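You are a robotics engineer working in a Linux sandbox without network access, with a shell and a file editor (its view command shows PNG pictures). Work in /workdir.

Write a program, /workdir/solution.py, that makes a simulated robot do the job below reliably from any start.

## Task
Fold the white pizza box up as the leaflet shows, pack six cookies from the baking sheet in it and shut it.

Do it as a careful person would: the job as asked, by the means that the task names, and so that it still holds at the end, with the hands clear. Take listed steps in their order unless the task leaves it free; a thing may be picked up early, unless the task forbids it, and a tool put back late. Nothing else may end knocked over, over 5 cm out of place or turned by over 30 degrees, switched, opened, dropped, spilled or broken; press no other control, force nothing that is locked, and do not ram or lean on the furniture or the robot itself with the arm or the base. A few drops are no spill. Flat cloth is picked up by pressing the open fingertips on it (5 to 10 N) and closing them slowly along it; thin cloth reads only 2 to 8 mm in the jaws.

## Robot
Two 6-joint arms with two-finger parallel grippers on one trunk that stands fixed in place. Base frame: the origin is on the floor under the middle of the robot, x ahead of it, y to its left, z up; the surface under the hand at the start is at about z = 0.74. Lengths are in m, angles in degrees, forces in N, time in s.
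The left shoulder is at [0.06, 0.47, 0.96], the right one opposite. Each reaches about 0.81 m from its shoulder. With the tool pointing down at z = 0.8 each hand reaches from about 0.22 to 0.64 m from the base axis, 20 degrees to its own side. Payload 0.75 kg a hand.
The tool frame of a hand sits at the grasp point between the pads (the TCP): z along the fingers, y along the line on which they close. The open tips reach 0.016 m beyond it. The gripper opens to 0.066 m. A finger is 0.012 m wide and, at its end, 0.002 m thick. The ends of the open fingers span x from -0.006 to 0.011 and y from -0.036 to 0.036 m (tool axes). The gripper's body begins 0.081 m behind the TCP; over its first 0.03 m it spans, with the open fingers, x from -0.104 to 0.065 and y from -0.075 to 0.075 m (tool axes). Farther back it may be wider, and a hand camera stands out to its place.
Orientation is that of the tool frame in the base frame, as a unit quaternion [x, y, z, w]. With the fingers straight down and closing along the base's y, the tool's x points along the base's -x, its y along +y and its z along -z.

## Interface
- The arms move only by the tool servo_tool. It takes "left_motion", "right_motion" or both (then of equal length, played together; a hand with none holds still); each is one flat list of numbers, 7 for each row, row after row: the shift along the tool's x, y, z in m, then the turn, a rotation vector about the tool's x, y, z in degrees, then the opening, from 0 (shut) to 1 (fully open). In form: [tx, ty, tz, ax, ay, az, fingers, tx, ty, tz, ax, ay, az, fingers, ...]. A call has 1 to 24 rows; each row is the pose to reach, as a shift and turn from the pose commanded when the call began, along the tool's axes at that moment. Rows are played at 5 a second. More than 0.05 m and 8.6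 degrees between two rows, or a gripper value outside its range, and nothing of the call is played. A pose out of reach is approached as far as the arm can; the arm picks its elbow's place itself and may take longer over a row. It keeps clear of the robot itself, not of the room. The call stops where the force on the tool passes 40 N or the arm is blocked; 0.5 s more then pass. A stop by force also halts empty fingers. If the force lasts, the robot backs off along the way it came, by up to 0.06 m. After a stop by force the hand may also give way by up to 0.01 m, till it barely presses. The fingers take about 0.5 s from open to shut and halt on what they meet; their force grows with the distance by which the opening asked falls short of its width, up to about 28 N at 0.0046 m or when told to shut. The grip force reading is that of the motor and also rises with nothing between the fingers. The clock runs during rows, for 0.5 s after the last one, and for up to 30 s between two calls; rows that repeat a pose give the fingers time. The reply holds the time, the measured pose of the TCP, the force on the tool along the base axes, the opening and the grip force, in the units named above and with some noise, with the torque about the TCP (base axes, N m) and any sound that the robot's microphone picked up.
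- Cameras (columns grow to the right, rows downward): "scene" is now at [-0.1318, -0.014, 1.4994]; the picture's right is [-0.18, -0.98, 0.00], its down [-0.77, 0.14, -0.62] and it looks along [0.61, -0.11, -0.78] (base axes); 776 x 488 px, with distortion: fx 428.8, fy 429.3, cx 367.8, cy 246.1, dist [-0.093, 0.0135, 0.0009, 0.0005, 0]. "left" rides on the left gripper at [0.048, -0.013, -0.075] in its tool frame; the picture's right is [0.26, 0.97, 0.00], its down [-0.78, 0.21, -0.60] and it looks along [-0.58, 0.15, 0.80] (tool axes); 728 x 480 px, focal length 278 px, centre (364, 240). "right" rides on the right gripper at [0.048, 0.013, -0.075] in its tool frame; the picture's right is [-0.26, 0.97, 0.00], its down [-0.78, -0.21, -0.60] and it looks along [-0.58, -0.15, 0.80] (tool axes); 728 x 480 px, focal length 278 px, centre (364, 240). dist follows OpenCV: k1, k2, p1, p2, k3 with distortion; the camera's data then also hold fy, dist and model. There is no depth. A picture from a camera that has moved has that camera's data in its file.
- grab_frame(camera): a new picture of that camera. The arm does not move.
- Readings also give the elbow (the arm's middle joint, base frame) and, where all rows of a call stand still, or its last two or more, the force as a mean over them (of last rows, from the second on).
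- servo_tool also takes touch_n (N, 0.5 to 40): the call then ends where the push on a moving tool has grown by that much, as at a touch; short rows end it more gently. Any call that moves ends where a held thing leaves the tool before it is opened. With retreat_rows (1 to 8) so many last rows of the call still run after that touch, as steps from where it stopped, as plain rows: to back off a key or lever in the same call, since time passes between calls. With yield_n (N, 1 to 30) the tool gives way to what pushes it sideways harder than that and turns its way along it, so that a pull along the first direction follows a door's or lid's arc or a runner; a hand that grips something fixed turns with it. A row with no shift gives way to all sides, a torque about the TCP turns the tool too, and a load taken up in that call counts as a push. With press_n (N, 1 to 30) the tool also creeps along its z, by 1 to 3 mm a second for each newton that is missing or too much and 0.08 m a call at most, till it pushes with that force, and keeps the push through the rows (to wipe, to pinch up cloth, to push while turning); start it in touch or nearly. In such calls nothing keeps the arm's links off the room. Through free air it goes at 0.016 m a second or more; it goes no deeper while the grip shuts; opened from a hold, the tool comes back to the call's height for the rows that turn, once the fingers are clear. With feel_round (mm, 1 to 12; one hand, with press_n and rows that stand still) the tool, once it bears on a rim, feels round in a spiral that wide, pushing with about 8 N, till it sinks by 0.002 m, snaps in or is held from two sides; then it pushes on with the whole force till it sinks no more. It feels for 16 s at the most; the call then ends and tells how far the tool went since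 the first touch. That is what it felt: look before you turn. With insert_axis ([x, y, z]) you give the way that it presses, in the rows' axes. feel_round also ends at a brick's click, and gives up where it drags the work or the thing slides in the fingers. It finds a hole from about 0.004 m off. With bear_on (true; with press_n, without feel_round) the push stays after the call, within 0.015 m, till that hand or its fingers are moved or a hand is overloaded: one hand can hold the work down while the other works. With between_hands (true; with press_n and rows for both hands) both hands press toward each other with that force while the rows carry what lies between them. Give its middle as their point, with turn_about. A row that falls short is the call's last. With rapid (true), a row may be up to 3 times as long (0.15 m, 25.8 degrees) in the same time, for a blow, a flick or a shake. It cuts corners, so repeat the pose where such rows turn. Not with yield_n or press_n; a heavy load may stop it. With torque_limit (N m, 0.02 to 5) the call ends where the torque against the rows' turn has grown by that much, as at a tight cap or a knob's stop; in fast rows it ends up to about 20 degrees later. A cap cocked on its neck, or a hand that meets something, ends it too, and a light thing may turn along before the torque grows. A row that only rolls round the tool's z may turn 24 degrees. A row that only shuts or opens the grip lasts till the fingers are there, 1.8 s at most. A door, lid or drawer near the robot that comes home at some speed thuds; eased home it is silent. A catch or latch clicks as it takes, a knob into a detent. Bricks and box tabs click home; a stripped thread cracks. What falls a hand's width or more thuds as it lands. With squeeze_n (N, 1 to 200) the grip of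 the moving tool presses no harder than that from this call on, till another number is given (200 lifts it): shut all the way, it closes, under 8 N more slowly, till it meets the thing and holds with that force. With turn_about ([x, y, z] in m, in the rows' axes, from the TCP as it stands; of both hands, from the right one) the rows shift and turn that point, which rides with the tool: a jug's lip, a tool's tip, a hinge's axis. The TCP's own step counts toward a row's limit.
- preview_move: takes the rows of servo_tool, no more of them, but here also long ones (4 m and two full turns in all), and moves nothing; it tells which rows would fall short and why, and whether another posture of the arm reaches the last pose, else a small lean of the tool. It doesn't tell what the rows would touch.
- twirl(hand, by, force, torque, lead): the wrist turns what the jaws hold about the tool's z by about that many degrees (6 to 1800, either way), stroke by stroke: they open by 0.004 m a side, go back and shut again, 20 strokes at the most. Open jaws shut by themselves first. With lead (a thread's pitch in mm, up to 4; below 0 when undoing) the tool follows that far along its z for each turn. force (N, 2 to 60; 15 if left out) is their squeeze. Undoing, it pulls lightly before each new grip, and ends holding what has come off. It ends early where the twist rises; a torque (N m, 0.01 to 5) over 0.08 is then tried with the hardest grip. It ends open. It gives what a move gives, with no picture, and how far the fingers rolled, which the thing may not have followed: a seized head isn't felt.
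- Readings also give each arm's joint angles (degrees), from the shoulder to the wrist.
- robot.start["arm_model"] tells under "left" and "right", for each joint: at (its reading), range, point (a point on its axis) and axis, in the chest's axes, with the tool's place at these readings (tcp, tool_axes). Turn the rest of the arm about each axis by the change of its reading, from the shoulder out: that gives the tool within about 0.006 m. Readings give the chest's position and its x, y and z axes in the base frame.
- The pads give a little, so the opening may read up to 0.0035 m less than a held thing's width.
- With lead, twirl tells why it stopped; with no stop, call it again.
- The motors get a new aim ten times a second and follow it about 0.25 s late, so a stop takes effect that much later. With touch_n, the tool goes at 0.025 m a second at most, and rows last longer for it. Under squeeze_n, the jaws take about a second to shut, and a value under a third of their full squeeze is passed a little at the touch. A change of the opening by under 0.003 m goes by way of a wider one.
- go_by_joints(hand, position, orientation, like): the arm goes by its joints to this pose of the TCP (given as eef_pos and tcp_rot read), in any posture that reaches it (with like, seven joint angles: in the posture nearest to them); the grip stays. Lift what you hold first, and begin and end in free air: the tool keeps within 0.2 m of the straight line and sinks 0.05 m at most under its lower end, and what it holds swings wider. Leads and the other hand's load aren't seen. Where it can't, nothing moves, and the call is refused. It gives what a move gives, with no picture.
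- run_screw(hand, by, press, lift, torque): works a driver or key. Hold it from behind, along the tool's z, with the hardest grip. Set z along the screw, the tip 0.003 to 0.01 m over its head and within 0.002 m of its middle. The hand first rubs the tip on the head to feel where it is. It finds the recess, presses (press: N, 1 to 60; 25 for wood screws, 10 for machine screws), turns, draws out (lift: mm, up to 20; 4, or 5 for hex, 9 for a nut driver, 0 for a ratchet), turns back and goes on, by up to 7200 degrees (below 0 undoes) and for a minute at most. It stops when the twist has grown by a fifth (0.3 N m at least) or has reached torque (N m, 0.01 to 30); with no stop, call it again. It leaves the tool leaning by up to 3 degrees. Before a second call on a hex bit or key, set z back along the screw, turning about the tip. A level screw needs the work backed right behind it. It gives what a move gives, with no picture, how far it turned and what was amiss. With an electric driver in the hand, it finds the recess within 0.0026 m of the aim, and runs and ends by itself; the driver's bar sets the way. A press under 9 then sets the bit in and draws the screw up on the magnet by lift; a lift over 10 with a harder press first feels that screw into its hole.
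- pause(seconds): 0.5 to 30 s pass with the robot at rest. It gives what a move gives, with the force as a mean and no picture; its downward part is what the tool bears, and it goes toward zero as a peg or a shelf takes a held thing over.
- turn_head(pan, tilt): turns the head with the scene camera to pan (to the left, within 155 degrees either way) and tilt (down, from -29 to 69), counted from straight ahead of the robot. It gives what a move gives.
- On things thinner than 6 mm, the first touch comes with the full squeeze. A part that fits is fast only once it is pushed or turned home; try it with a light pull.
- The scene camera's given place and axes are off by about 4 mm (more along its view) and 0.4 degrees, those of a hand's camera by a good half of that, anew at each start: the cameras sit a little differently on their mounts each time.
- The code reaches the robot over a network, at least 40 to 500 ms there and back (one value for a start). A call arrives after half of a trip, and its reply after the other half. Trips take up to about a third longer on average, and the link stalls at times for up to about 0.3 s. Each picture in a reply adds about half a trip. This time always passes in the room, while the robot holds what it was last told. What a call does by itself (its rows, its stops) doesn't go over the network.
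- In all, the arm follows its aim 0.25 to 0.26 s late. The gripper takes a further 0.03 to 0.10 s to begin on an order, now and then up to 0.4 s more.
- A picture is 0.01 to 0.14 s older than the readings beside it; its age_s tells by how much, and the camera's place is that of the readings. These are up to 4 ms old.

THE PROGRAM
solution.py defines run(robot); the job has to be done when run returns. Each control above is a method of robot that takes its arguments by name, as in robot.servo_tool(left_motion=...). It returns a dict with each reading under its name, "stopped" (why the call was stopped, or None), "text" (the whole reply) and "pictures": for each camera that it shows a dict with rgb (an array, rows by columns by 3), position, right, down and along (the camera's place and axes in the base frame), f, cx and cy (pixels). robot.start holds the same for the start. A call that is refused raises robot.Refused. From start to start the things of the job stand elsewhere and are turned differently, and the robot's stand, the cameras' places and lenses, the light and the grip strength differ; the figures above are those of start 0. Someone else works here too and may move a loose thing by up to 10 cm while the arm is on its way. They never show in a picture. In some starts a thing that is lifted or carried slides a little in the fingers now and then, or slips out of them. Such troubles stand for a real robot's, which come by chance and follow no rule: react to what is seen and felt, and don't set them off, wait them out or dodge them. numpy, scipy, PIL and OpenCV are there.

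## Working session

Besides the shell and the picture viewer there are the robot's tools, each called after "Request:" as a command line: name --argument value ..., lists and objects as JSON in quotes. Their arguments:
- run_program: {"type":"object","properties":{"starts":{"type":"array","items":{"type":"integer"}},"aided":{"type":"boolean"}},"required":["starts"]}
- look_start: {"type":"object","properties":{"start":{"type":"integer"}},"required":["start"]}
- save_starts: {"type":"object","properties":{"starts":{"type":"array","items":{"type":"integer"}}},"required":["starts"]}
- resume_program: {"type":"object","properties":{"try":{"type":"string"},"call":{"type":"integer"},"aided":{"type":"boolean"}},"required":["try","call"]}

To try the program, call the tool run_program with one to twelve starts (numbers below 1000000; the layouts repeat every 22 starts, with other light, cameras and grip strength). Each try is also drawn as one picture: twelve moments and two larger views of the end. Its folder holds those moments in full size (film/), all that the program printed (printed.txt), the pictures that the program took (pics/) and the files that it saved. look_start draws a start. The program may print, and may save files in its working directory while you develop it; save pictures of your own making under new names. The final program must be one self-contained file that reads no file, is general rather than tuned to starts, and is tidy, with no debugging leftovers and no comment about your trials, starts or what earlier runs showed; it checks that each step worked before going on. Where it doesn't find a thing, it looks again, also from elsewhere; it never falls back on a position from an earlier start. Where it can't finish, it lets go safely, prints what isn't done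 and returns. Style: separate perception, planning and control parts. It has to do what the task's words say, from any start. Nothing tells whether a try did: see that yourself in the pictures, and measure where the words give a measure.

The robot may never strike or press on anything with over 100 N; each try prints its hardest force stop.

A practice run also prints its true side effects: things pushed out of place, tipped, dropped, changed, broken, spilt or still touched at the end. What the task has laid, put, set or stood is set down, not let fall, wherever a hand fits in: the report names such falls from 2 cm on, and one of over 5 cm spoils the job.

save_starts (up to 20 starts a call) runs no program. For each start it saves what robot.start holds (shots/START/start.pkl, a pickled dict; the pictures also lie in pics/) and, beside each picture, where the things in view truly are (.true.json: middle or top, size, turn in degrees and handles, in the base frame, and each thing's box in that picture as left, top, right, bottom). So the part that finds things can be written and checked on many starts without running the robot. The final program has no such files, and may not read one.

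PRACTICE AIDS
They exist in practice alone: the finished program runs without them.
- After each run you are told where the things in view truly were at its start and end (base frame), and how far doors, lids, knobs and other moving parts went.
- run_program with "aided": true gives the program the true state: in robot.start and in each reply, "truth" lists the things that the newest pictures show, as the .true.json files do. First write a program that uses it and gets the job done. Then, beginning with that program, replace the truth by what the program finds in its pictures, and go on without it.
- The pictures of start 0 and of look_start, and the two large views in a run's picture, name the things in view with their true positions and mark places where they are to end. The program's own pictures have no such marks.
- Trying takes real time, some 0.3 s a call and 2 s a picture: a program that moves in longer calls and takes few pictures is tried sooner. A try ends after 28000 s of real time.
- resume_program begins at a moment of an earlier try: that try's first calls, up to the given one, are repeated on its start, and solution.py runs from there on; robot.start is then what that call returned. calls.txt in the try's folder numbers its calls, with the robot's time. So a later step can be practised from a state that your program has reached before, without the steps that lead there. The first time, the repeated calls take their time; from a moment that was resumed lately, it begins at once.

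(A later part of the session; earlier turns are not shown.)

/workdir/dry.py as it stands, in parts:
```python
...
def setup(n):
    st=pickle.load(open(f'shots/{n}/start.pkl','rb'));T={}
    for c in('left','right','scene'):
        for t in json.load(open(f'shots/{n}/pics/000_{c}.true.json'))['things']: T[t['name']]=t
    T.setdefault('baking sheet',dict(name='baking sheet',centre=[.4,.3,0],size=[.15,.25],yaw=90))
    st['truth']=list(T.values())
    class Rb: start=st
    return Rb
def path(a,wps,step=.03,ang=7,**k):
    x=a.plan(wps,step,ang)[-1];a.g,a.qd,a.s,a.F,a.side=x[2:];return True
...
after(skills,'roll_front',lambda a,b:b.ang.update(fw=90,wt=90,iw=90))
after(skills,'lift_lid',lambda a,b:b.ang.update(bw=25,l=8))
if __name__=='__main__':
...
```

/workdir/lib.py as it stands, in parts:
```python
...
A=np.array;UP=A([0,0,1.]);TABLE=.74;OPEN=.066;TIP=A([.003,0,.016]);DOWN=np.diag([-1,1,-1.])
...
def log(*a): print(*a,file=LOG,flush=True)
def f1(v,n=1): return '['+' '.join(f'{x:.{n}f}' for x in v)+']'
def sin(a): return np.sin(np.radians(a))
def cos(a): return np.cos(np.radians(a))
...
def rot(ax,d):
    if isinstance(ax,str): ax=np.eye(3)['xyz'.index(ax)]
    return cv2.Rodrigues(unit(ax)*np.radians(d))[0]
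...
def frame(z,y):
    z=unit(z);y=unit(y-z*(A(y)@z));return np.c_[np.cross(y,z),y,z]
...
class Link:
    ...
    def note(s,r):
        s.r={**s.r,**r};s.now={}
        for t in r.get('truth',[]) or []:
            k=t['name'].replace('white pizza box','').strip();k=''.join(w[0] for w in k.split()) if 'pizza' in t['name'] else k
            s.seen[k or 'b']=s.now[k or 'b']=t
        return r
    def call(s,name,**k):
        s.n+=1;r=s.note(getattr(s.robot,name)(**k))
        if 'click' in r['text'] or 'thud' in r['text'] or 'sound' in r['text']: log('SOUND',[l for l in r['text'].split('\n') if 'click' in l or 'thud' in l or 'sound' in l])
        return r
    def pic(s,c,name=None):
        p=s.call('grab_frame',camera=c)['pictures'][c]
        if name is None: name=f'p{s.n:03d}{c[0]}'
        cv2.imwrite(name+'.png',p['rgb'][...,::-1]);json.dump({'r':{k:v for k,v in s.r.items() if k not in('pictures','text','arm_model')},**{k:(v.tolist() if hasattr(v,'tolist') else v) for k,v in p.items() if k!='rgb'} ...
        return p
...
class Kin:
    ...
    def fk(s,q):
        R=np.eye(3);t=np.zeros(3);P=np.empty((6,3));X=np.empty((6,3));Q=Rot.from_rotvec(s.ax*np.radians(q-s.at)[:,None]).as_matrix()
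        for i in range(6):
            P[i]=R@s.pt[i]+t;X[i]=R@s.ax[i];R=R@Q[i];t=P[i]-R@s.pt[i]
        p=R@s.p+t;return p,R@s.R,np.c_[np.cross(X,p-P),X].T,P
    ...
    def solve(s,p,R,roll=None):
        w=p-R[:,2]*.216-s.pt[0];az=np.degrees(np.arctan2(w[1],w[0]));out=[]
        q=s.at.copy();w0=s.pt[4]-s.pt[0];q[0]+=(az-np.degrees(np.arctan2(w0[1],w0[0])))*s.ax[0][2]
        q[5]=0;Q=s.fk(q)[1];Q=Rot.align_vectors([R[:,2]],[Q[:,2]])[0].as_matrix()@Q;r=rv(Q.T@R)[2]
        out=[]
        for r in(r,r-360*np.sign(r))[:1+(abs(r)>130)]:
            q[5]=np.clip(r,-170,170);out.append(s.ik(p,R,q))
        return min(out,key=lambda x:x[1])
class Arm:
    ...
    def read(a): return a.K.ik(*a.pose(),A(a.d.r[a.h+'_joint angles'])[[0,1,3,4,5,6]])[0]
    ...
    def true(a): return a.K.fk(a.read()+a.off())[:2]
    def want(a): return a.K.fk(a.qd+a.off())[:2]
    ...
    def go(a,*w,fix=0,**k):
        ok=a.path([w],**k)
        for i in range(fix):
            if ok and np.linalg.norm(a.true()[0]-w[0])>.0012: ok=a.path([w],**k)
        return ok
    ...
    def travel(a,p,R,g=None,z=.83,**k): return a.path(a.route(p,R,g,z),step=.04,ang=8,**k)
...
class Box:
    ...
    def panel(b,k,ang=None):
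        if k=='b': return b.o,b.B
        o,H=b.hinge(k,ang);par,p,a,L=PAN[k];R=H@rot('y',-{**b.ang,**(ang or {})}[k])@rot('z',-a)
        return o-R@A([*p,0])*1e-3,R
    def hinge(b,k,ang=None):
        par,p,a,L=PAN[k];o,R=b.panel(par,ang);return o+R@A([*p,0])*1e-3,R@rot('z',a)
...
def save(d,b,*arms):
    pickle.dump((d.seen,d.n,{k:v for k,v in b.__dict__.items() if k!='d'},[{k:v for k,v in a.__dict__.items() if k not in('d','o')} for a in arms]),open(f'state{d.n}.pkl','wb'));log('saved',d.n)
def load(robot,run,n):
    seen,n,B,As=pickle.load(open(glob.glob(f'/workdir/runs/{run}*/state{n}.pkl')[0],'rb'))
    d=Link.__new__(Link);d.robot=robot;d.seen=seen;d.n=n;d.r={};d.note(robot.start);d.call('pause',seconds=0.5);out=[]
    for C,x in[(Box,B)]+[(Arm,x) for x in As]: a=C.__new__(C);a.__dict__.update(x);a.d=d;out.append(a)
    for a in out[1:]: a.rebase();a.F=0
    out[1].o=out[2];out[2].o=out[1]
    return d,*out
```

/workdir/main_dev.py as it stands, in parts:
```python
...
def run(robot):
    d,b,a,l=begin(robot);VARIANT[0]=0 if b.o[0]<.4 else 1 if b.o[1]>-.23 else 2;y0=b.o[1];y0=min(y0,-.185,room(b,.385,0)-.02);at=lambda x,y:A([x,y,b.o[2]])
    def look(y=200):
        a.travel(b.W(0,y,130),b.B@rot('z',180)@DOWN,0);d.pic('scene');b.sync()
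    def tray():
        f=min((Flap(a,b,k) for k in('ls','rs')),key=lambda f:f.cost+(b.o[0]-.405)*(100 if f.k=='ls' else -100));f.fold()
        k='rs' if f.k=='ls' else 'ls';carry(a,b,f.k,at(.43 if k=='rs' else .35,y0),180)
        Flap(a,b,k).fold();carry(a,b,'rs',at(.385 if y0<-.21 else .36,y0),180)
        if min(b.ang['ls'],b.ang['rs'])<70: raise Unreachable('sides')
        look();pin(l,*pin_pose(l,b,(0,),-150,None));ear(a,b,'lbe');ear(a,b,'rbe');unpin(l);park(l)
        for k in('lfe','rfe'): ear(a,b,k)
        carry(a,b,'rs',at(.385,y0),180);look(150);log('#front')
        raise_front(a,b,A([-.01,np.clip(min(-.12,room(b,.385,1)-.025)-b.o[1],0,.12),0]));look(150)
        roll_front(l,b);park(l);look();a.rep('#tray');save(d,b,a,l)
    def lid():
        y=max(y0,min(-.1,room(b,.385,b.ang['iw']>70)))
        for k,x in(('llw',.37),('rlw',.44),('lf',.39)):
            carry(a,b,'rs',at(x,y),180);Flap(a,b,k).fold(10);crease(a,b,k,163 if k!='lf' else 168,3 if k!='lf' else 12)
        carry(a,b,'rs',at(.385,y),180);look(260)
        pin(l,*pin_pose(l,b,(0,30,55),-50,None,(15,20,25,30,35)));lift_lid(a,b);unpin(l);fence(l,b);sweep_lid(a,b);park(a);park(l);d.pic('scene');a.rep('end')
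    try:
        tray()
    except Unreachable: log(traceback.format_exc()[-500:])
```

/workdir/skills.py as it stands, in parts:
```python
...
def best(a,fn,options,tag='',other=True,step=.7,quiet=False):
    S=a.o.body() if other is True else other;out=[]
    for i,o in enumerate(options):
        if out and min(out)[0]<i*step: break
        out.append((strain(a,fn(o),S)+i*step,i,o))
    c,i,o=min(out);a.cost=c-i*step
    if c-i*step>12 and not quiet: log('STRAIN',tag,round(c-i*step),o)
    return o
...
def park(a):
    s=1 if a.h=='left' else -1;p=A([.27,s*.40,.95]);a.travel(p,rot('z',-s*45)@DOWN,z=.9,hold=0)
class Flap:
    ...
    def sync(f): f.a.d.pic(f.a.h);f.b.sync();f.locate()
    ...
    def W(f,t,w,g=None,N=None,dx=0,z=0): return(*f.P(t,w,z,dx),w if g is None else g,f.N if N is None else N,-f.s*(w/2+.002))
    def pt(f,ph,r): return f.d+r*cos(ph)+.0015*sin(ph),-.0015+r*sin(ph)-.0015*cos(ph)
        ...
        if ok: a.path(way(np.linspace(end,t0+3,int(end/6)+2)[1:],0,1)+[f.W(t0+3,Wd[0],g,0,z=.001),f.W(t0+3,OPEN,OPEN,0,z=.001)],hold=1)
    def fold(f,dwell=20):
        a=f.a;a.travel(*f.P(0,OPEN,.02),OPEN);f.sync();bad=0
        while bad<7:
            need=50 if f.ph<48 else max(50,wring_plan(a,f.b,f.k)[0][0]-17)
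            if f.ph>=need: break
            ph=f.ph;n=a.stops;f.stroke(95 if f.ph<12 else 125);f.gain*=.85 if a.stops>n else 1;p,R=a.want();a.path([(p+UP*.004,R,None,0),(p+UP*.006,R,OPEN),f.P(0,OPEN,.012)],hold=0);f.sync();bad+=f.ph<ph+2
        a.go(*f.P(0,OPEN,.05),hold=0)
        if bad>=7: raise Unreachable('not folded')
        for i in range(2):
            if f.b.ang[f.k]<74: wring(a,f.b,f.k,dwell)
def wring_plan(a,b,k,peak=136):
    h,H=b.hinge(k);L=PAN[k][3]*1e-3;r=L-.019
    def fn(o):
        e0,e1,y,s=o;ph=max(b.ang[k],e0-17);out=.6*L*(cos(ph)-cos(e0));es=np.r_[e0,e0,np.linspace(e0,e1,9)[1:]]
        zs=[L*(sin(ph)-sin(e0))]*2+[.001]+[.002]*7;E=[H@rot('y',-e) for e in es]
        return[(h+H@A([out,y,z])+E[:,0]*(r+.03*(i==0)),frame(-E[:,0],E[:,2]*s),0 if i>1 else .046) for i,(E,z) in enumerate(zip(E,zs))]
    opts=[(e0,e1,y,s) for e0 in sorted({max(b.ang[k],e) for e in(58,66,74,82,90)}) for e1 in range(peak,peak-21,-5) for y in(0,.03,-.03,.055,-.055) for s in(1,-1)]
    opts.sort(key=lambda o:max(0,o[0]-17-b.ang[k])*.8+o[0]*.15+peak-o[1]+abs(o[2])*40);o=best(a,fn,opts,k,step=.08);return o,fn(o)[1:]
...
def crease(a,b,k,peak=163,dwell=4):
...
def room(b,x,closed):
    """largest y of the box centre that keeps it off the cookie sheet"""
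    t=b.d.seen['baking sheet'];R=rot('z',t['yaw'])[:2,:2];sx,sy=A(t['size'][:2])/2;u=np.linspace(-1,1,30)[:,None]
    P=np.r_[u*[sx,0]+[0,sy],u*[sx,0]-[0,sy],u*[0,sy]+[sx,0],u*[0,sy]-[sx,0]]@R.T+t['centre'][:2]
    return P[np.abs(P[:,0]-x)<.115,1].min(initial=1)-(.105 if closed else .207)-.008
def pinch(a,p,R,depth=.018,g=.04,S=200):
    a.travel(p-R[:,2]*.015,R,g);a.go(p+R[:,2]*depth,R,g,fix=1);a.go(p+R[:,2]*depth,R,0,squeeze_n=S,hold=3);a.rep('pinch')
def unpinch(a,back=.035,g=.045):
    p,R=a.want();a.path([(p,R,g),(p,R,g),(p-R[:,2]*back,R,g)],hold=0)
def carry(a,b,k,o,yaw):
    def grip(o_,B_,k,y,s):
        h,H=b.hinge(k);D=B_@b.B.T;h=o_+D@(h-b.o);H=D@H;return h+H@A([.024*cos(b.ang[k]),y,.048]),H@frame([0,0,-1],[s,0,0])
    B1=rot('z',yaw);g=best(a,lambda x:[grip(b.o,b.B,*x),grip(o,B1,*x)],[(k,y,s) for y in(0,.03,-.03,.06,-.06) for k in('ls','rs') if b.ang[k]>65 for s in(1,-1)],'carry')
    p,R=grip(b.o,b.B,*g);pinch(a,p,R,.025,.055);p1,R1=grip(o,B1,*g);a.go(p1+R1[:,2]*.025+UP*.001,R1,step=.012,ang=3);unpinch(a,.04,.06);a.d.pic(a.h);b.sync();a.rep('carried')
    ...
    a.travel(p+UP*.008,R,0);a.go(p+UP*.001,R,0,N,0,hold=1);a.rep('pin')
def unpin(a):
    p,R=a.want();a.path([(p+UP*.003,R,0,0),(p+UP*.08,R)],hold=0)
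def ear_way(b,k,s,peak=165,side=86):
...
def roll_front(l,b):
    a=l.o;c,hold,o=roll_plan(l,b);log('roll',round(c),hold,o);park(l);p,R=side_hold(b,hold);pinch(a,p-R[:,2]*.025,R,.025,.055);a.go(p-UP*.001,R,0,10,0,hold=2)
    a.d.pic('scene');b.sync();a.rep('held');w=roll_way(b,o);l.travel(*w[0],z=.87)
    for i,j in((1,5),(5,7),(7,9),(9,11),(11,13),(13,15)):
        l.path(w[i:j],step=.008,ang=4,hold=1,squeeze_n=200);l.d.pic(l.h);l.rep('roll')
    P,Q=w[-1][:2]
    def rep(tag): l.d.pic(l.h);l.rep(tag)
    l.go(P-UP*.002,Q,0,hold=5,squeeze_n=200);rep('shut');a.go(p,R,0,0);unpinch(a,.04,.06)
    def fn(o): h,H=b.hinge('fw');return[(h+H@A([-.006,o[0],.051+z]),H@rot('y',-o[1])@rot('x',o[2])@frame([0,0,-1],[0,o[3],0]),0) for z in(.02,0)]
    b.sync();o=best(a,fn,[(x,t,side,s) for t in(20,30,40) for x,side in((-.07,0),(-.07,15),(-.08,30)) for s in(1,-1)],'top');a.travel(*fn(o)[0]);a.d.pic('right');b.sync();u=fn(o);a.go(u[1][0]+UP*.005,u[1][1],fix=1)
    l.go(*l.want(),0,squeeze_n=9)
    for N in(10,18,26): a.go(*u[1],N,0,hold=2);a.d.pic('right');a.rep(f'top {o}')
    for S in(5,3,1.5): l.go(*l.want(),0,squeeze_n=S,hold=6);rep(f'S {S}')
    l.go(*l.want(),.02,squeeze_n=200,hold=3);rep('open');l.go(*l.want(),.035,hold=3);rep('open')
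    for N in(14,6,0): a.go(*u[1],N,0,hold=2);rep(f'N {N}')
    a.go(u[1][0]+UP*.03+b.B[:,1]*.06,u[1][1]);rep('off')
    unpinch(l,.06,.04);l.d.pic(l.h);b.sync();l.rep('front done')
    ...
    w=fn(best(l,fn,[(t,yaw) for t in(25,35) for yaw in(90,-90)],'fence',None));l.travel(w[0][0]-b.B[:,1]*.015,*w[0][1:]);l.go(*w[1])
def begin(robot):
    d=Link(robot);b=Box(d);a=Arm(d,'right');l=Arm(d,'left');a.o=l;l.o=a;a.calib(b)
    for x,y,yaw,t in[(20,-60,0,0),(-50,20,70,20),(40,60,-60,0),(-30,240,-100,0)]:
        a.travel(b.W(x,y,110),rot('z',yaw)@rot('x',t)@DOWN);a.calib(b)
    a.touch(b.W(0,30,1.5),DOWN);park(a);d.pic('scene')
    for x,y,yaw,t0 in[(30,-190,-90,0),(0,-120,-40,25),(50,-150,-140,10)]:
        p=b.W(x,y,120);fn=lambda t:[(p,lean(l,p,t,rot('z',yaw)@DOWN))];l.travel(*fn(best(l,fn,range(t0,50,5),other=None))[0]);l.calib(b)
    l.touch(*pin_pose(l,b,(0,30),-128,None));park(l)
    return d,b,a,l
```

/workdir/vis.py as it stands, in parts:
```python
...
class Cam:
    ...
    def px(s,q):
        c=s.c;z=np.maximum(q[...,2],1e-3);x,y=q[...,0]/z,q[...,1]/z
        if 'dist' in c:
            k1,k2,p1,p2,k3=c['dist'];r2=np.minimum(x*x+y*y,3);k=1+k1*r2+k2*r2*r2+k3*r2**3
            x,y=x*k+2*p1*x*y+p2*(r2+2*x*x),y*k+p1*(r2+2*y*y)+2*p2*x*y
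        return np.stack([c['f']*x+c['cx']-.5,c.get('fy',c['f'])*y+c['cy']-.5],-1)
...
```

```bash
cd /workdir
cat > t13.py <<'E'
import json,numpy as np
for n in range(22):
    T={}
    C=[]
    for c in('left','right','scene'):
        for t in json.load(open(f'shots/{n}/pics/000_{c}.true.json'))['things']:
            if t['name']=='cookie':
                if not any(np.hypot(t['centre'][0]-x[0],t['centre'][1]-x[1])<.01 for x in C): C.append(t['centre'])
            else: T[t['name']]=t
    b=T['white pizza box'];s=T.get('baking sheet')
    print(n,'box',np.round(np.array(b['centre'][:2])*1e3),round(b['yaw']),'sheet',s and (np.round(np.array(s['centre'][:2])*1e3),round(s['yaw'])),len(C),'dL',sorted(round(np.hypot(c[0]-.06,c[1]-.47)*100) for c in C),'dR',sorted(round(np.hypot(c[0]-.06,c[1]+.47)*100) for c in C))
print([t for t in json.load(open('shots/0/pics/000_scene.true.json'))['things'] if 'cook' in t['name'] or 'sheet' in t['name']][:3]);print(json.load(open('shots/0/pics/000_scene.true.json')).keys())
E
python3 t13.py
```

```text
0 box [ 443. -223.] -161 sheet (array([413., 120.]), -81) 6 dL [42, 47, 49, 52, 53, 58] dR [61, 66, 67, 72, 72, 77]
1 box [322. -74.] 158 sheet None 6 dL [30, 36, 37, 41, 44, 48] dR [74, 78, 81, 82, 85, 89]
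2 box [ 307. -201.] 152 sheet (array([429., 170.]), 96) 6 dL [39, 45, 45, 50, 51, 56] dR [66, 71, 73, 76, 77, 82]
3 box [334. -65.] 143 sheet None 6 dL [31, 35, 39, 42, 47, 50] dR [77, 79, 82, 84, 86, 89]
4 box [ 381. -119.] 179 sheet (array([389., 253.]), -90) 6 dL [30, 36, 37, 42, 45, 48] dR [73, 76, 80, 80, 83, 87]
5 box [ 311. -299.] -157 sheet (array([369.,  89.]), 77) 6 dL [40, 46, 47, 52, 54, 58] dR [58, 60, 63, 66, 68, 70]
6 box [ 374. -221.] 175 sheet (array([358., 131.]), -17) 6 dL [38, 42, 45, 47, 49, 53] dR [58, 60, 66, 68, 75, 76]
7 box [ 468. -193.] 178 sheet (array([445., 185.]), -90) 6 dL [39, 44, 46, 50, 53, 57] dR [69, 73, 76, 77, 79, 84]
8 box [ 379. -275.] 168 sheet (array([401.,  39.]), -84) 6 dL [47, 52, 55, 57, 58, 63] dR [53, 58, 60, 64, 64, 70]
9 box [ 368. -261.] -169 sheet (array([395.,  50.]), 104) 6 dL [47, 50, 54, 55, 57, 61] dR [53, 59, 59, 65, 66, 71]
10 box [ 413. -247.] 149 sheet (array([446., 110.]), -90) 6 dL [44, 50, 50, 56, 57, 62] dR [62, 66, 69, 71, 73, 78]
11 box [ 446. -249.] -168 sheet (array([430.,  89.]), -173) 6 dL [44, 50, 51, 56, 58, 62] dR [58, 64, 65, 70, 71, 76]
12 box [399. -96.] -178 sheet None 6 dL [31, 37, 37, 42, 43, 48] dR [76, 82, 82, 87, 88, 93]
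13 box [ 356. -199.] -148 sheet (array([396., 160.]), -90) 6 dL [37, 43, 43, 49, 50, 55] dR [64, 68, 72, 72, 75, 79]
14 box [ 366. -183.] 149 sheet None 6 dL [32, 37, 39, 43, 46, 50] dR [69, 72, 76, 77, 80, 83]
15 box [ 351. -240.] -158 sheet (array([357., 128.]), 11) 6 dL [36, 41, 43, 47, 51, 54] dR [58, 63, 64, 69, 71, 76]
16 box [461. -64.] -177 sheet (array([500., 298.]), 81) 6 dL [38, 40, 47, 48, 55, 56] dR [82, 85, 88, 90, 92, 95]
17 box [ 361. -142.] 168 sheet (array([402., 186.]), 104) 6 dL [37, 41, 44, 47, 48, 53] dR [66, 71, 72, 77, 77, 83]
18 box [ 310. -148.] 178 sheet None 6 dL [41, 45, 48, 52, 55, 59] dR [69, 72, 76, 76, 79, 83]
19 box [ 448. -240.] -175 sheet (array([525., 125.]), 113) 6 dL [51, 55, 58, 59, 61, 66] dR [66, 71, 74, 78, 81, 85]
20 box [404. -28.] -175 sheet None 6 dL [31, 36, 38, 42, 45, 49] dR [74, 77, 81, 81, 84, 88]
21 box [ 382. -201.] 147 sheet (array([345., 172.]), -161) 6 dL [32, 36, 40, 43, 47, 50] dR [62, 68, 68, 73, 74, 79]
[{'name': 'cookie', 'centre': [0.407, 0.16, 0.753], 'size': [0.05, 0.05, 0.018], 'yaw': -161.0, 'tilt': 0, 'foot_top_z': [0.744, 0.761], 'box': [232, 272, 257, 295]}, {'name': 'cookie', 'centre': [0.338, 0.068, 0.753], 'size': [0.05, 0.05, 0.018], 'yaw': 149.0, 'tilt': 0, 'foot_top_z': [0.744, 0.761], 'box': [277, 292, 303, 317]}, {'name': 'cookie', 'centre': [0.489, 0.172, 0.753], 'size': [0.05, 0.05, 0.018], 'yaw': -61.0, 'tilt': 0, 'foot_top_z': [0.744, 0.761], 'box': [227, 244, 251, 265]}]
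dict_keys(['time_s', 'things'])
```

```bash
cd /workdir; cat lay.py; ls v | head -50
```

```text
import json,numpy as np
parts={}
for i in range(22):
    d={};ck=[]
    for c in ['scene','left','right']:
        for t in json.load(open(f'shots/{i}/pics/000_{c}.true.json'))['things']:
            d[t['name']]=t
            if t['name']=='cookie' and t['centre'] not in ck: ck.append(t['centre'])
    b=d['white pizza box'];s=d.get('baking sheet')
    yaw=np.radians(b['yaw']);R=np.array([[np.cos(yaw),-np.sin(yaw),0],[np.sin(yaw),np.cos(yaw),0],[0,0,1]])
    lf=d.get('box leaflet')
    print(i,b['centre'][:2],round((b['yaw']%360)-180),s and (s['centre'][:2],s['yaw']),len(ck),np.round(np.mean(ck,0)[:2],3), lf and (lf['centre'],lf.get('size'),lf.get('yaw')))
    for k,t in d.items():
        if 'pivot' in t and 'pizza' in k:
            parts.setdefault(k,[]).append(np.r_[R.T@(np.array(t['centre'])-b['centre']),R.T@(np.array(t['pivot'])-b['centre']),R.T@np.array(t['axis']),t['shut_open']])
np.set_printoptions(precision=4,suppress=True,linewidth=200)
for k,v in parts.items(): print(k,len(v),np.mean(v,0))
a.png
b.png
id.pkl
leaf.png
m0.png
m1.png
m2.png
ortho.npy
```

```bash
cd /workdir; cat > t13.py <<'E'
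import vis,cv2,numpy as np
ims=[]
for n in range(22):
    c=vis.Cam.load(f'shots/{n}/pics/000_scene');s=300
    X,Y=np.meshgrid(np.arange(.78,.08,-1/s),np.arange(.55,-.8,-1/s),indexing='ij')
    uv=c.px((np.stack([X,Y,0*X+.74],-1)-c.p)@c.R).astype(np.float32)
    im=cv2.remap(c.rgb[...,::-1].copy(),uv[...,0],uv[...,1],cv2.INTER_LINEAR)
    for x in(.2,.3,.6): cv2.line(im,(0,int((.78-x)*s)),(999,int((.78-x)*s)),(0,255,0),1)
    cv2.line(im,(int(.55*s),0),(int(.55*s),999),(0,255,0),1)
    cv2.putText(im,str(n),(4,20),0,.7,(0,255,255),2);ims.append(im)
ims+=[ims[0]*0]*2
cv2.imwrite('v/a.png',np.vstack([np.hstack(ims[i:i+4]) for i in range(0,24,4)]))
E
python3 t13.py
```

```text
(no output)
```

View /workdir/v/a.png

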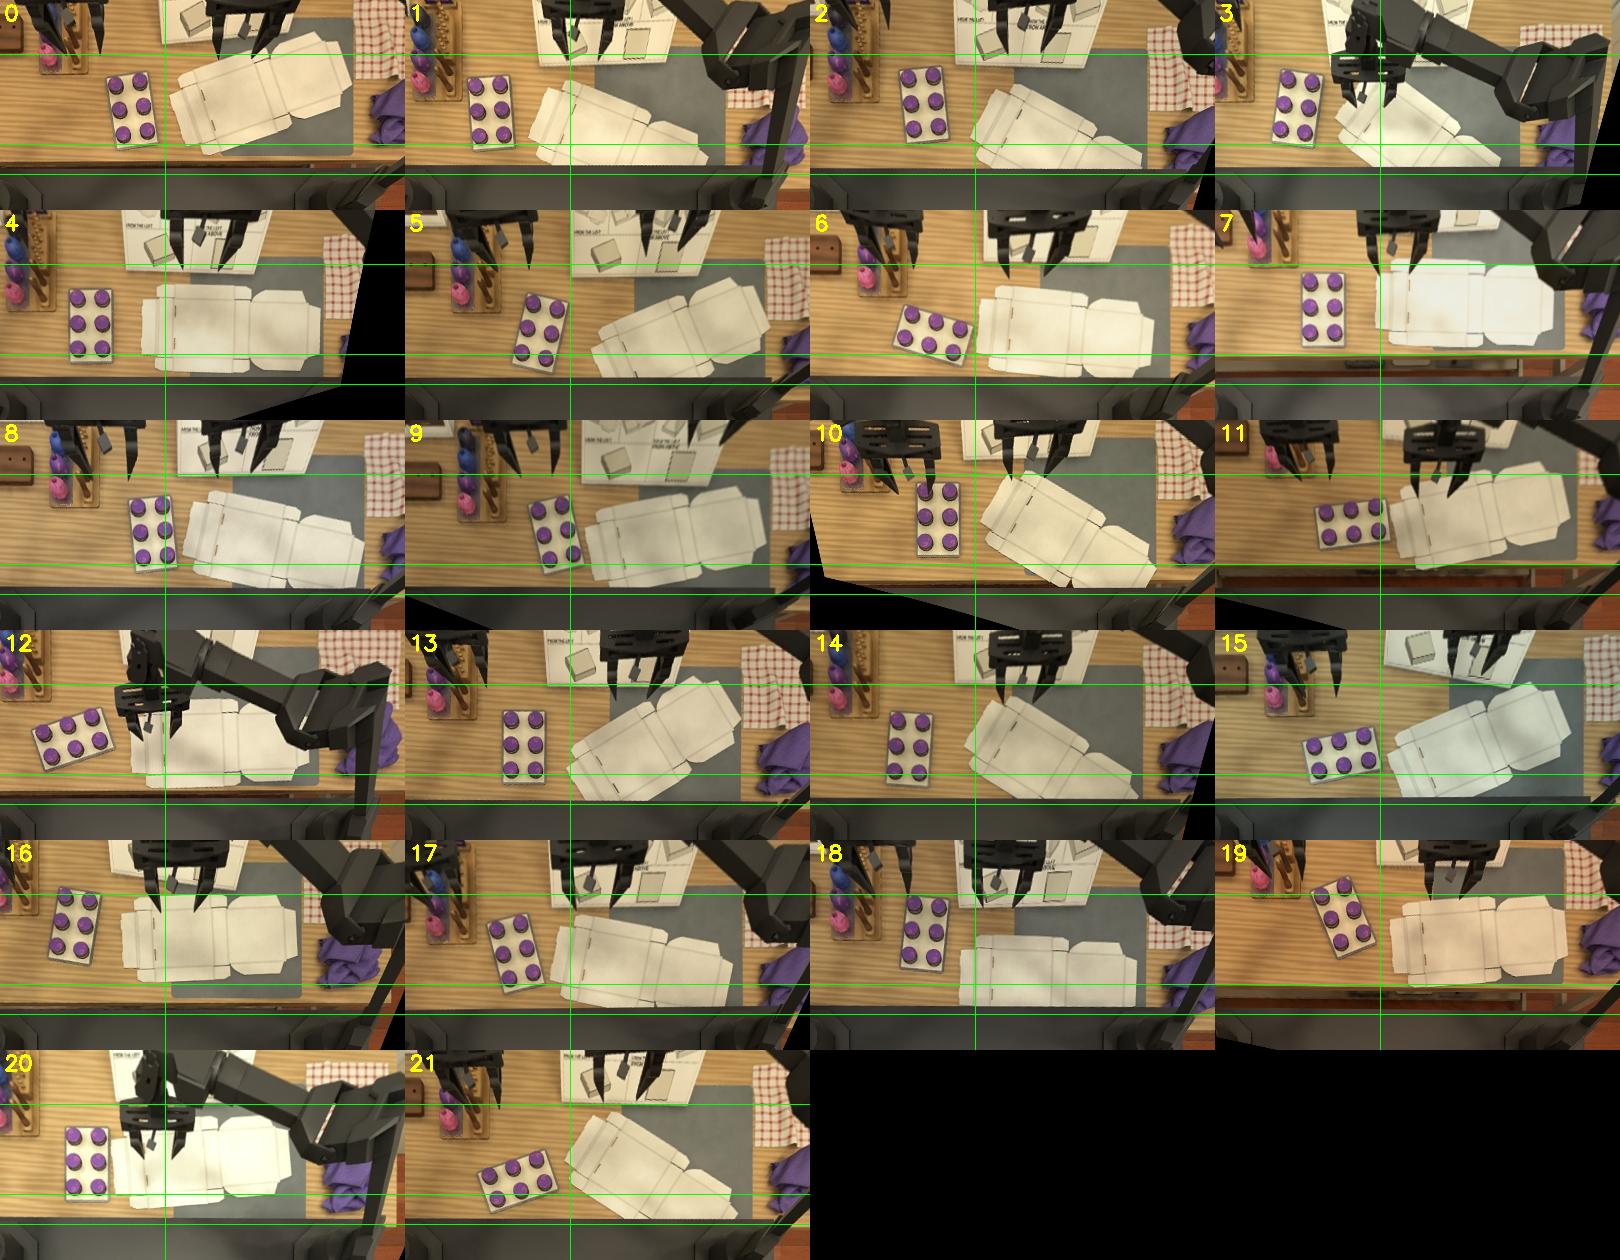

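```bash
cd /workdir; python3 - <<'E'
s=open('skills.py').read()
a=s.index("    for i,j in((1,5),(5,7),(7,9)");b=s.index("def begin(robot)")
new='''    l.path(w[1:],step=.008,ang=4,hold=1,squeeze_n=200);P,Q=w[-1][:2]
    def rep(tag): l.d.pic(l.h);l.rep(tag)
    l.go(P-UP*.002,Q,0,hold=5,squeeze_n=200);rep('shut');a.go(p,R,0,0);unpinch(a,.04,.06)
    def fn(o): h,H=b.hinge('fw');return[(h+H@A([-.006,o[0],.051+z]),H@rot('y',-o[1])@rot('x',o[2])@frame([0,0,-1],[0,o[3],0]),0) for z in(.02,0)]
    b.sync();o=best(a,fn,[(x,t,side,s) for t in(20,30,40) for x,side in((-.07,0),(-.07,15),(-.08,30)) for s in(1,-1)],'top');a.travel(*fn(o)[0]);a.d.pic('right');b.sync();u=fn(o);a.go(u[1][0]+UP*.005,u[1][1],fix=1)
    a.path([(*u[1],N,0) for N in(10,18,24)],hold=2);a.rep(f'top {o}')
    l.go(*l.want(),.02,hold=3);l.go(*l.want(),.035,hold=3);rep('open')
    a.path([(*u[1],0,0),(u[1][0]+UP*.03+b.B[:,1]*.06,u[1][1])]);unpinch(l,.06,.04);l.d.pic(l.h);b.sync();l.rep('front done')
def lid_point(b,bw,l,x,r,z):
    o,R=b.panel('l',{'bw':bw,'l':l});return o+R@A([x,150+r,z])*1e-3,R
def hold_front(l,b):
    def fn(o):
        t,side,x=o;R=b.B@rot('y',side)@rot('x',t)@rot('z',-90)@DOWN;return[(b.W(x,-99+5.5*cos(t),49.7+5.5*sin(t)+z),R,0) for z in(20,0)]
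    w=fn(best(l,fn,[(t,side,x) for t in(35,42) for side in(0,15) for x in(0,30)],'anchor',None));l.travel(*w[0],z=.86);l.d.pic('left');l.go(w[1][0]+UP*.005,w[1][1],fix=1);l.go(*w[1],10,0,hold=1);l.rep('anchor')
def lift_lid(a,b):
    def fn(o):
        t,s=o;return[(lid_point(b,th*.75,th*.25,92,115,27)[0],b.B@rot('x',np.interp(th,[0,45,100],[0,t*.8,t]))@frame([0,0,-1],[s,0,0]),0) for th in np.linspace(0,t+50,9)]
    o=best(a,fn,[(t,s) for t in(45,38,30,22) for s in(1,-1)],'lift');w=fn(o);p,R,_=w[0]
    pinch(a,p+UP*.014,R,.014,.04,8);a.path(w[1:],step=.015,ang=5,hold=5);a.d.pic('scene');a.rep(f'lid lifted {o}')
    ok=a.path(w[-2:3:-1],step=.02,hold=0);unpinch(a,.05,.03);a.d.pic('scene');b.sync();a.rep('lid rest')
def sweep_lid(a,b,end=138):
    bw0,l0=b.ang['bw'],b.ang['l'];ths=np.linspace(bw0+l0-5,end,10)
    def fn(o):
        t,yaw=o;out=[]
        for th in ths:
            bw=min(88,th-l0);p,R=lid_point(b,bw,th-bw,-40,np.interp(th,[60,125],[170,105]),-1.5-np.interp(th,[90,170],[5,1])-22*np.tan(np.radians(max(0,115-t-th))))
            out.append((p,b.B@rot('x',-t)@rot('z',yaw)@DOWN,0))
        return out
    o=best(a,fn,[(t,yaw) for t in(38,30,22,15) for yaw in(90,-90,180,0)],'sweep');w=fn(o)
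    a.travel(w[0][0]+b.B@A([0,.03,.02]),w[0][1],0,z=.98)
    for i,j in((0,4),(4,7),(7,10)):
        a.path(w[i:j],step=.015,hold=2);a.d.pic('scene');a.rep(f'sweep {o} {ths[j-1]:.0f}')
def tuck_way(b,o):
    t,side,x,s=o;w=.050-max(0,t-15)*.0009;R=b.B@rot('y',side)@rot('x',t)@frame([0,0,-1],[0,s,0]);out=[];f0=b.ang['lf']
    for al,ph,back,up in[(42,f0,14,25),(40,f0,12,0),(30,f0,10,0),(24,f0,4,0),(20,(f0+106)/2,0,0),(16.5,106,0,0),(12,106,0,0),(8,104,0,0),(7.5,104,14,0),(5,104,22,0),(2,104,22,0),(-1,104,22,0)]:
        u=A([-cos(al),sin(al)]);n=A([sin(al),cos(al)]);m=u*sin(ph)+n*cos(ph);F=A([101.5,48.5])+192.5*u;c=A([cos(t),sin(t)])*(w*1e3+2)
        P=F+np.linalg.solve([n,m],[1.5+5*abs(sin(side))-n@c,1.5])+u*back+n*up+c/2;out.append((b.W(x,*P),R,w))
    return out
def back_stop(a,b,x):
    def fn(o): return[(b.W(x,y,z),b.B@rot('x',-o[0])@rot('z',o[1])@DOWN,.06) for y,z in((135,40),(108,24))]
    w=fn(best(a,fn,[(t,yaw) for t in(35,28) for yaw in(90,-90)],'stop',None));p,R=a.want();a.path([(p-R[:,2]*.03+b.B[:,1]*.04,R)],hold=0);a.travel(*w[0],z=.87);a.go(*w[1],fix=1)
def shut_lid(l,b):
    a=l.o;unpin(l,-b.B[:,1]*.07);o=best(l,lambda o:tuck_way(b,o),[(t,side,x,s) for side in(0,12,24) for t in(15,20,25) for x in(45,) for s in(1,-1)],'tuck');w=tuck_way(b,o)
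    l.travel(w[0][0]-b.B[:,1]*.04+UP*.02,*w[0][1:],z=.93);l.path(w[:3],step=.012);l.d.pic('scene');l.rep(f'took {o}');back_stop(a,b,30);a.d.pic('right');a.rep('stop')
    for i,j in((3,4),(4,6),(6,7),(7,8),(8,9),(9,11),(11,12)):
        l.path(w[i:j],step=.006,hold=2);l.d.pic('scene');l.rep(f'tuck {j}')
    l.d.pic('left');l.d.call('pause',seconds=8);unpin(l);l.d.pic('scene');l.rep('let go');unpin(a,b.B[:,1]*.03);l.d.call('pause',seconds=3);l.d.pic('scene');l.rep('free')
SLOTS=[(-52,32),(52,32),(0,56),(0,-6),(-52,-36),(52,-36)]
def walls(b,placed):
    S=[(*b.W(x,y,z),-.006) for u in np.linspace(-95,95,25) for z in(30,47) for x,y in[(96,u),(-96,u),(u,-95),(u,-101)]+[(u,98)]*int(abs(u)>38)]
    return A(S+[(*(p+rot('z',t)@A([.021,0,.005])),-.006) for p in placed for t in range(0,360,20)])
def cookie_way(a,p,o):
    t,psi,flip=o;u=p-a.K.pt[0];R=rot('z',np.degrees(np.arctan2(u[1],u[0]))+psi)@rot('y',-t)@rot('z',flip)@DOWN
    return[(p+R[:,2]*.006+UP*(z+.001),R,g) for z,g in((.065,.05),(0,.054))]
def cookie_pose(a,p,S,tilts):
    fn=lambda o:cookie_way(a,p,o);opts=[(t,psi,flip) for t in tilts for psi in(0,20,-20,45,-45,70,-70,90,-90) if t==0 or abs(psi)<50 for flip in(180,0)]
    o=best(a,fn,opts,'',S,.05,True);return a.cost,o
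def move_cookie(a,b,p,q,S,S0):
    c,o=cookie_pose(a,q,S,range(0,41,5));c0,o0=cookie_pose(a,p,S0,range(max(0,o[0]-15),o[0]+16,5));o0=(*o0[:2],o[2]) if o[0]>0<o0[0] else o0
    w=cookie_way(a,p,o0);a.travel(*w[0][:2],OPEN if p[2]>.7527 else .058);a.d.pic(a.h);a.go(*w[1][:2],fix=1);a.go(*w[1][:2],.04,squeeze_n=9,hold=4);a.rep(f'cookie {o0} {o} {c0:.0f} {c:.0f}')
    w=cookie_way(a,q+UP*.025*abs(sin(o[0]-o0[0])),o);a.travel(*w[0][:2],z=.83);a.d.pic(a.h);a.go(w[1][0]+UP*.003,w[1][1],fix=1,step=.02);a.go(*w[1][:2]);a.rep('set');a.go(*w[1][:2],.056,hold=2);a.go(*w[0][:2]);a.d.pic(a.h)
    log('placed',[f1(b.B.T@(x-q)*1e3,0) for x in a.d.cookies if np.linalg.norm(x-q)<.04])
def pack(l,b):
    a=l.o;d=l.d;d.pic('scene');b.sync();todo=sorted([c for c in d.cookies if np.abs(b.B.T@(c-b.o)).max()>.1],key=lambda c:c[1]);placed=[];slots=[b.W(x,y,10.5) for x,y in SLOTS];busy=None
    def use(h):
        nonlocal busy
        if busy not in(None,h): park(busy)
        busy=h;return h
    for q in slots:
        S=walls(b,placed);p=todo.pop(0)
        if cookie_pose(l,q,S,range(0,41,5))[0]<10: move_cookie(use(l),b,p,q,S,S)
        elif cookie_pose(a,p,S,range(0,21,5))[0]<10: move_cookie(use(a),b,p,q,S,S)
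        else: move_cookie(use(l),b,p,slots[-1],S,S);move_cookie(use(a),b,slots[-1],q,S,S)
        placed.append(q)
    park(busy)
'''
s=s[:a]+new+s[b:]
s=s.replace("def unpin(a):\n    p,R=a.want();a.path([(p+UP*.003,R,0,0),(p+UP*.08,R)],hold=0)","def unpin(a,away=0):\n    p,R=a.want();a.path([(p+UP*.003,R,None,0),(p+UP*.08+away,R)],hold=0)")
open('skills.py','w').write(s)
s=open('lib.py').read()
s=s.replace("s.r={**s.r,**r};s.now={}\n","s.r={**s.r,**r};s.now={}\n        if r.get('truth'): s.cookies=[A(t['centre']) for t in r['truth'] if t['name']=='cookie']\n")
open('lib.py','w').write(s)
s=open('main_dev.py').read()
a=s.index("    def lid():")
s=s[:a]+'''    def lid():
        y=max(y0,min(-.1,room(b,.385,1)-.02))
        for k,x in(('llw',.37),('lf',None),('rlw',.43)):
            if x: carry(a,b,'rs',at(x,y),180)
            Flap(a,b,k).fold(10,k!='lf')
            if k!='lf': crease(a,b,k,163,3)
        carry(a,b,'rs',at(max(.35,x0-.05),y),180);park(a);log('#cookies');pack(l,b);look(260);log('#lid')
        hold_front(l,b);lift_lid(a,b);sweep_lid(a,b);shut_lid(l,b);park(a);park(l);d.pic('scene');a.rep('end')
    try:
        tray();lid()
    except Unreachable: log(traceback.format_exc()[-500:])
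'''
s=s.replace("y0=b.o[1];y0","x0,y0=b.o[:2];y0").replace(";save(d,b,a,l)","")
open('main_dev.py','w').write(s)
s=open('skills.py').read()
s=s.replace("def fold(f,dwell=20):","def fold(f,dwell=20,full=True):").replace("need=50 if f.ph<48 else","need=50 if f.ph<48 or not full else").replace("if f.b.ang[f.k]<74: wring","if full and f.b.ang[f.k]<74: wring")
open('skills.py','w').write(s)
s=open('dry.py').read()
s=s.replace("    st['truth']=list(T.values())","    st['truth']=[t for t in T.values() if t['name']!='cookie']+list({tuple(t['centre']):t for c in('left','right','scene') for t in json.load(open(f'shots/{n}/pics/000_{c}.true.json'))['things'] if t['name']=='cookie'}.values())")
s=s.replace("bw=25,l=8","bw=35,l=8")
open('dry.py','w').write(s)
E
cp main_dev.py solution.py; time python3 dry.py 6 0 10 19 21 9| grep -v '^touch\|^calib\|^  \|^placed'
```

```text
== 6
#front
roll 3 ('rs', 0.055, -1, 25) (0, 0.05, 1, 0)
STRAIN llw 13 (0.06, -1)
Traceback (most recent call last):
lib.Unreachable: not folded

== 0
#front
roll 3 ('rs', 0.03, 1, 20) (0, 0.05, 1, 0)
#cookies
#lid
== 10
#front
roll 3 ('rs', 0.03, 1, 20) (0, 0.05, 1, 0)
#cookies
#lid
== 19
#front
roll 3 ('rs', 0.055, -1, 25) (0, 0.05, 1, 0)
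Traceback (most recent call last):
lib.Unreachable: not folded

== 21
#front
roll 3 ('rs', 0.03, 1, 20) (0, 0.05, 1, 0)
#cookies
#lid
== 9
#front
roll 21 ('rs', 0.055, -1, 25) (8, 0.05, 1, 0)
STRAIN llw 25 (0.06, -1)
STRAIN llw 22 (74, 136, 0.055, 1)
STRAIN llw 22 (74, 136, 0.055, 1)
Traceback (most recent call last):
lib.Unreachable: not folded

real	2m43.847s
user	2m43.781s
sys	0m0.176s
```

```bash
cd /workdir; cat > t13.py <<'E'
from dry import *
Rb=setup(6);d=Link(Rb);b=Box(d);a=Arm(d,'right');l=Arm(d,'left');a.o=l;l.o=a;park(l)
b.B=rot('z',180);b.ang.update(ls=90,rs=90,fw=90,wt=90,iw=90)
lib.LOG=open('/dev/null','w')
for k in('llw','rlw','lf'):
  for y in(-.18,-.14,-.1):
    o=[]
    for x in(.34,.37,.40,.43):
        b.o=A([x,y,.7415]);b.ang[k]=0;f=Flap(a,b,k);b.ang[k]=60;w=wring_plan(a,b,k)[0] if k!='lf' else(0,0)
        o.append(f'{x} P{f.cost:.0f} cap{f.cap} w{a.cost:.0f} {w[0]:.0f}-{w[1]}')
    print(k,y,' | '.join(o))
b.o=A([.37,-.145,.7415]);b.ang['llw']=0;f=Flap(a,b,'llw')
for t in(0,14,27,39): print(t,a.K.solve(*f.P(t,.055)))
b.ang['llw']=60
for w in wring_plan(a,b,'llw')[1][::2]: print(a.K.solve(*w[:2]))
print(a.K.rng)
E
time python3 t13.py
```

```text
llw -0.18 0.34 P24 cap20 w20 74-136 | 0.37 P23 cap20 w16 60-131 | 0.4 P21 cap22 w22 60-136 | 0.43 P24 cap24 w21 60-136
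llw -0.14 0.34 P13 cap20 w9 74-136 | 0.37 P12 cap22 w9 60-131 | 0.4 P12 cap26 w11 60-136 | 0.43 P13 cap28 w9 66-136
llw -0.1 0.34 P2 cap42 w2 60-136 | 0.37 P1 cap42 w2 60-136 | 0.4 P2 cap42 w1 60-136 | 0.43 P2 cap42 w1 74-136
rlw -0.18 0.34 P49 cap42 w22 90-136 | 0.37 P2 cap42 w2 90-136 | 0.4 P2 cap42 w2 82-136 | 0.43 P2 cap42 w2 82-136
rlw -0.14 0.34 P44 cap42 w21 90-136 | 0.37 P2 cap42 w5 82-136 | 0.4 P2 cap42 w2 82-136 | 0.43 P2 cap42 w2 82-136
rlw -0.1 0.34 P43 cap42 w21 90-136 | 0.37 P2 cap42 w5 82-136 | 0.4 P2 cap42 w2 74-136 | 0.43 P2 cap42 w2 60-136
lf -0.18 0.34 P1 cap42 w1 0-0 | 0.37 P1 cap42 w1 0-0 | 0.4 P1 cap42 w1 0-0 | 0.43 P1 cap42 w1 0-0
lf -0.14 0.34 P1 cap42 w1 0-0 | 0.37 P1 cap42 w1 0-0 | 0.4 P1 cap42 w1 0-0 | 0.43 P1 cap42 w1 0-0
lf -0.1 0.34 P1 cap42 w1 0-0 | 0.37 P1 cap42 w1 0-0 | 0.4 P1 cap42 w1 0-0 | 0.43 P1 cap42 w1 0-0
0 (array([ 17.1637,  35.2136,  99.7549,  -0.0591,  45.0463, -72.8428]), np.float64(8.28890844850605e-09))
14 (array([ 19.5044,  28.7643, 112.683 , -10.8114,  25.7417, -61.3202]), np.float64(4.986997684962772e-06))
27 (array([ 22.2223,  25.4425, 123.2296, -58.7703,  11.6297, -11.802 ]), np.float64(6.132372160488763e-06))
39 (array([  25.1759,   25.4069,  131.3345, -128.845 ,   20.1543,   60.6495]), np.float64(2.7579636796559726e-08))
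(array([ 13.3005,  52.5081,  67.2291,   6.5602,  89.6063, -78.522 ]), np.float64(6.64761038232653e-06))
(array([ 15.2178,  38.127 ,  89.7927,   3.5051,  63.9686, -76.7011]), np.float64(1.986231623396506e-06))
(array([ 17.97  ,  27.8792, 108.7778,  -2.8101,  38.1584, -69.9452]), np.float64(1.366605745234395e-08))
(array([ 21.7426,  22.6942, 124.7246, -38.2942,  13.7134, -32.4308]), np.float64(2.7328832641337897e-08))
(array([  26.5058,   24.9996,  136.5582, -137.2947,   25.6337,   70.8208]), np.float64(2.0772220621696343e-07))
[[-175.  175.]
 [-104.   70.]
 [   2.  178.]
 [-175.  175.]
 [-105.  126.]
 [-175.  175.]]
real	1m10.785s
user	1m10.791s
sys	0m0.120s
```

```bash
cd /workdir; cat > t13.py <<'E'
from dry import *
for n in(6,3):
  Rb=setup(n)
  for h in('left','right'):
    K=Kin(Rb.start,h);p,R,J,P=K.fk(np.zeros(6));print(h,p,R.ravel());print(np.c_[P,J[3:].T])
E
python3 t13.py
```

```text
left [0.1223 0.47   1.7757] [ 1.      0.0009 -0.0008 -0.0009  1.     -0.      0.0008  0.      1.    ]
[[ 0.0599  0.47    0.9119  0.      0.     -1.    ]
 [ 0.0599  0.47    0.96    0.      1.      0.    ]
 [ 0.1194  0.47    1.26    0.      1.      0.    ]
 [ 0.1194  0.47    1.46   -0.      0.     -1.    ]
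 [ 0.1194  0.47    1.56   -0.      1.      0.    ]
 [ 0.1194  0.47    1.6647  0.0001 -0.     -1.    ]]
right [ 0.1224 -0.4701  1.7757] [ 1.     -0.001  -0.0008  0.001   1.     -0.0001  0.0008  0.0001  1.    ]
[[ 0.0599 -0.47    0.912   0.      0.      1.    ]
 [ 0.0599 -0.47    0.96   -0.0001  1.      0.    ]
 [ 0.1195 -0.47    1.26   -0.0001  1.      0.    ]
 [ 0.1194 -0.47    1.46    0.     -0.0001  1.    ]
 [ 0.1195 -0.47    1.56   -0.0002  1.      0.0001]
 [ 0.1195 -0.47    1.6647 -0.     -0.0001  1.    ]]
left [0.1225 0.47   1.7756] [ 1.      0.0008 -0.0007 -0.0008  1.      0.      0.0007 -0.      1.    ]
[[ 0.0599  0.47    0.9119  0.      0.     -1.    ]
 [ 0.0599  0.47    0.9599  0.      1.      0.    ]
 [ 0.1195  0.47    1.2599  0.      1.      0.    ]
 [ 0.1194  0.47    1.4598 -0.0001 -0.     -1.    ]
 [ 0.1195  0.47    1.5598  0.0001  1.     -0.    ]
 [ 0.1195  0.47    1.6646 -0.0001 -0.     -1.    ]]
right [ 0.1223 -0.47    1.7756] [ 1.     -0.0007 -0.0008  0.0007  1.     -0.      0.0008 -0.      1.    ]
[[ 0.0599 -0.47    0.9118  0.      0.      1.    ]
 [ 0.0599 -0.47    0.9599  0.0001  1.      0.    ]
 [ 0.1195 -0.47    1.2598  0.0001  1.     -0.    ]
 [ 0.1195 -0.47    1.4598  0.0001 -0.      1.    ]
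 [ 0.1194 -0.47    1.5598  0.0001  1.      0.    ]
 [ 0.1194 -0.47    1.6645 -0.      0.      1.    ]]
```

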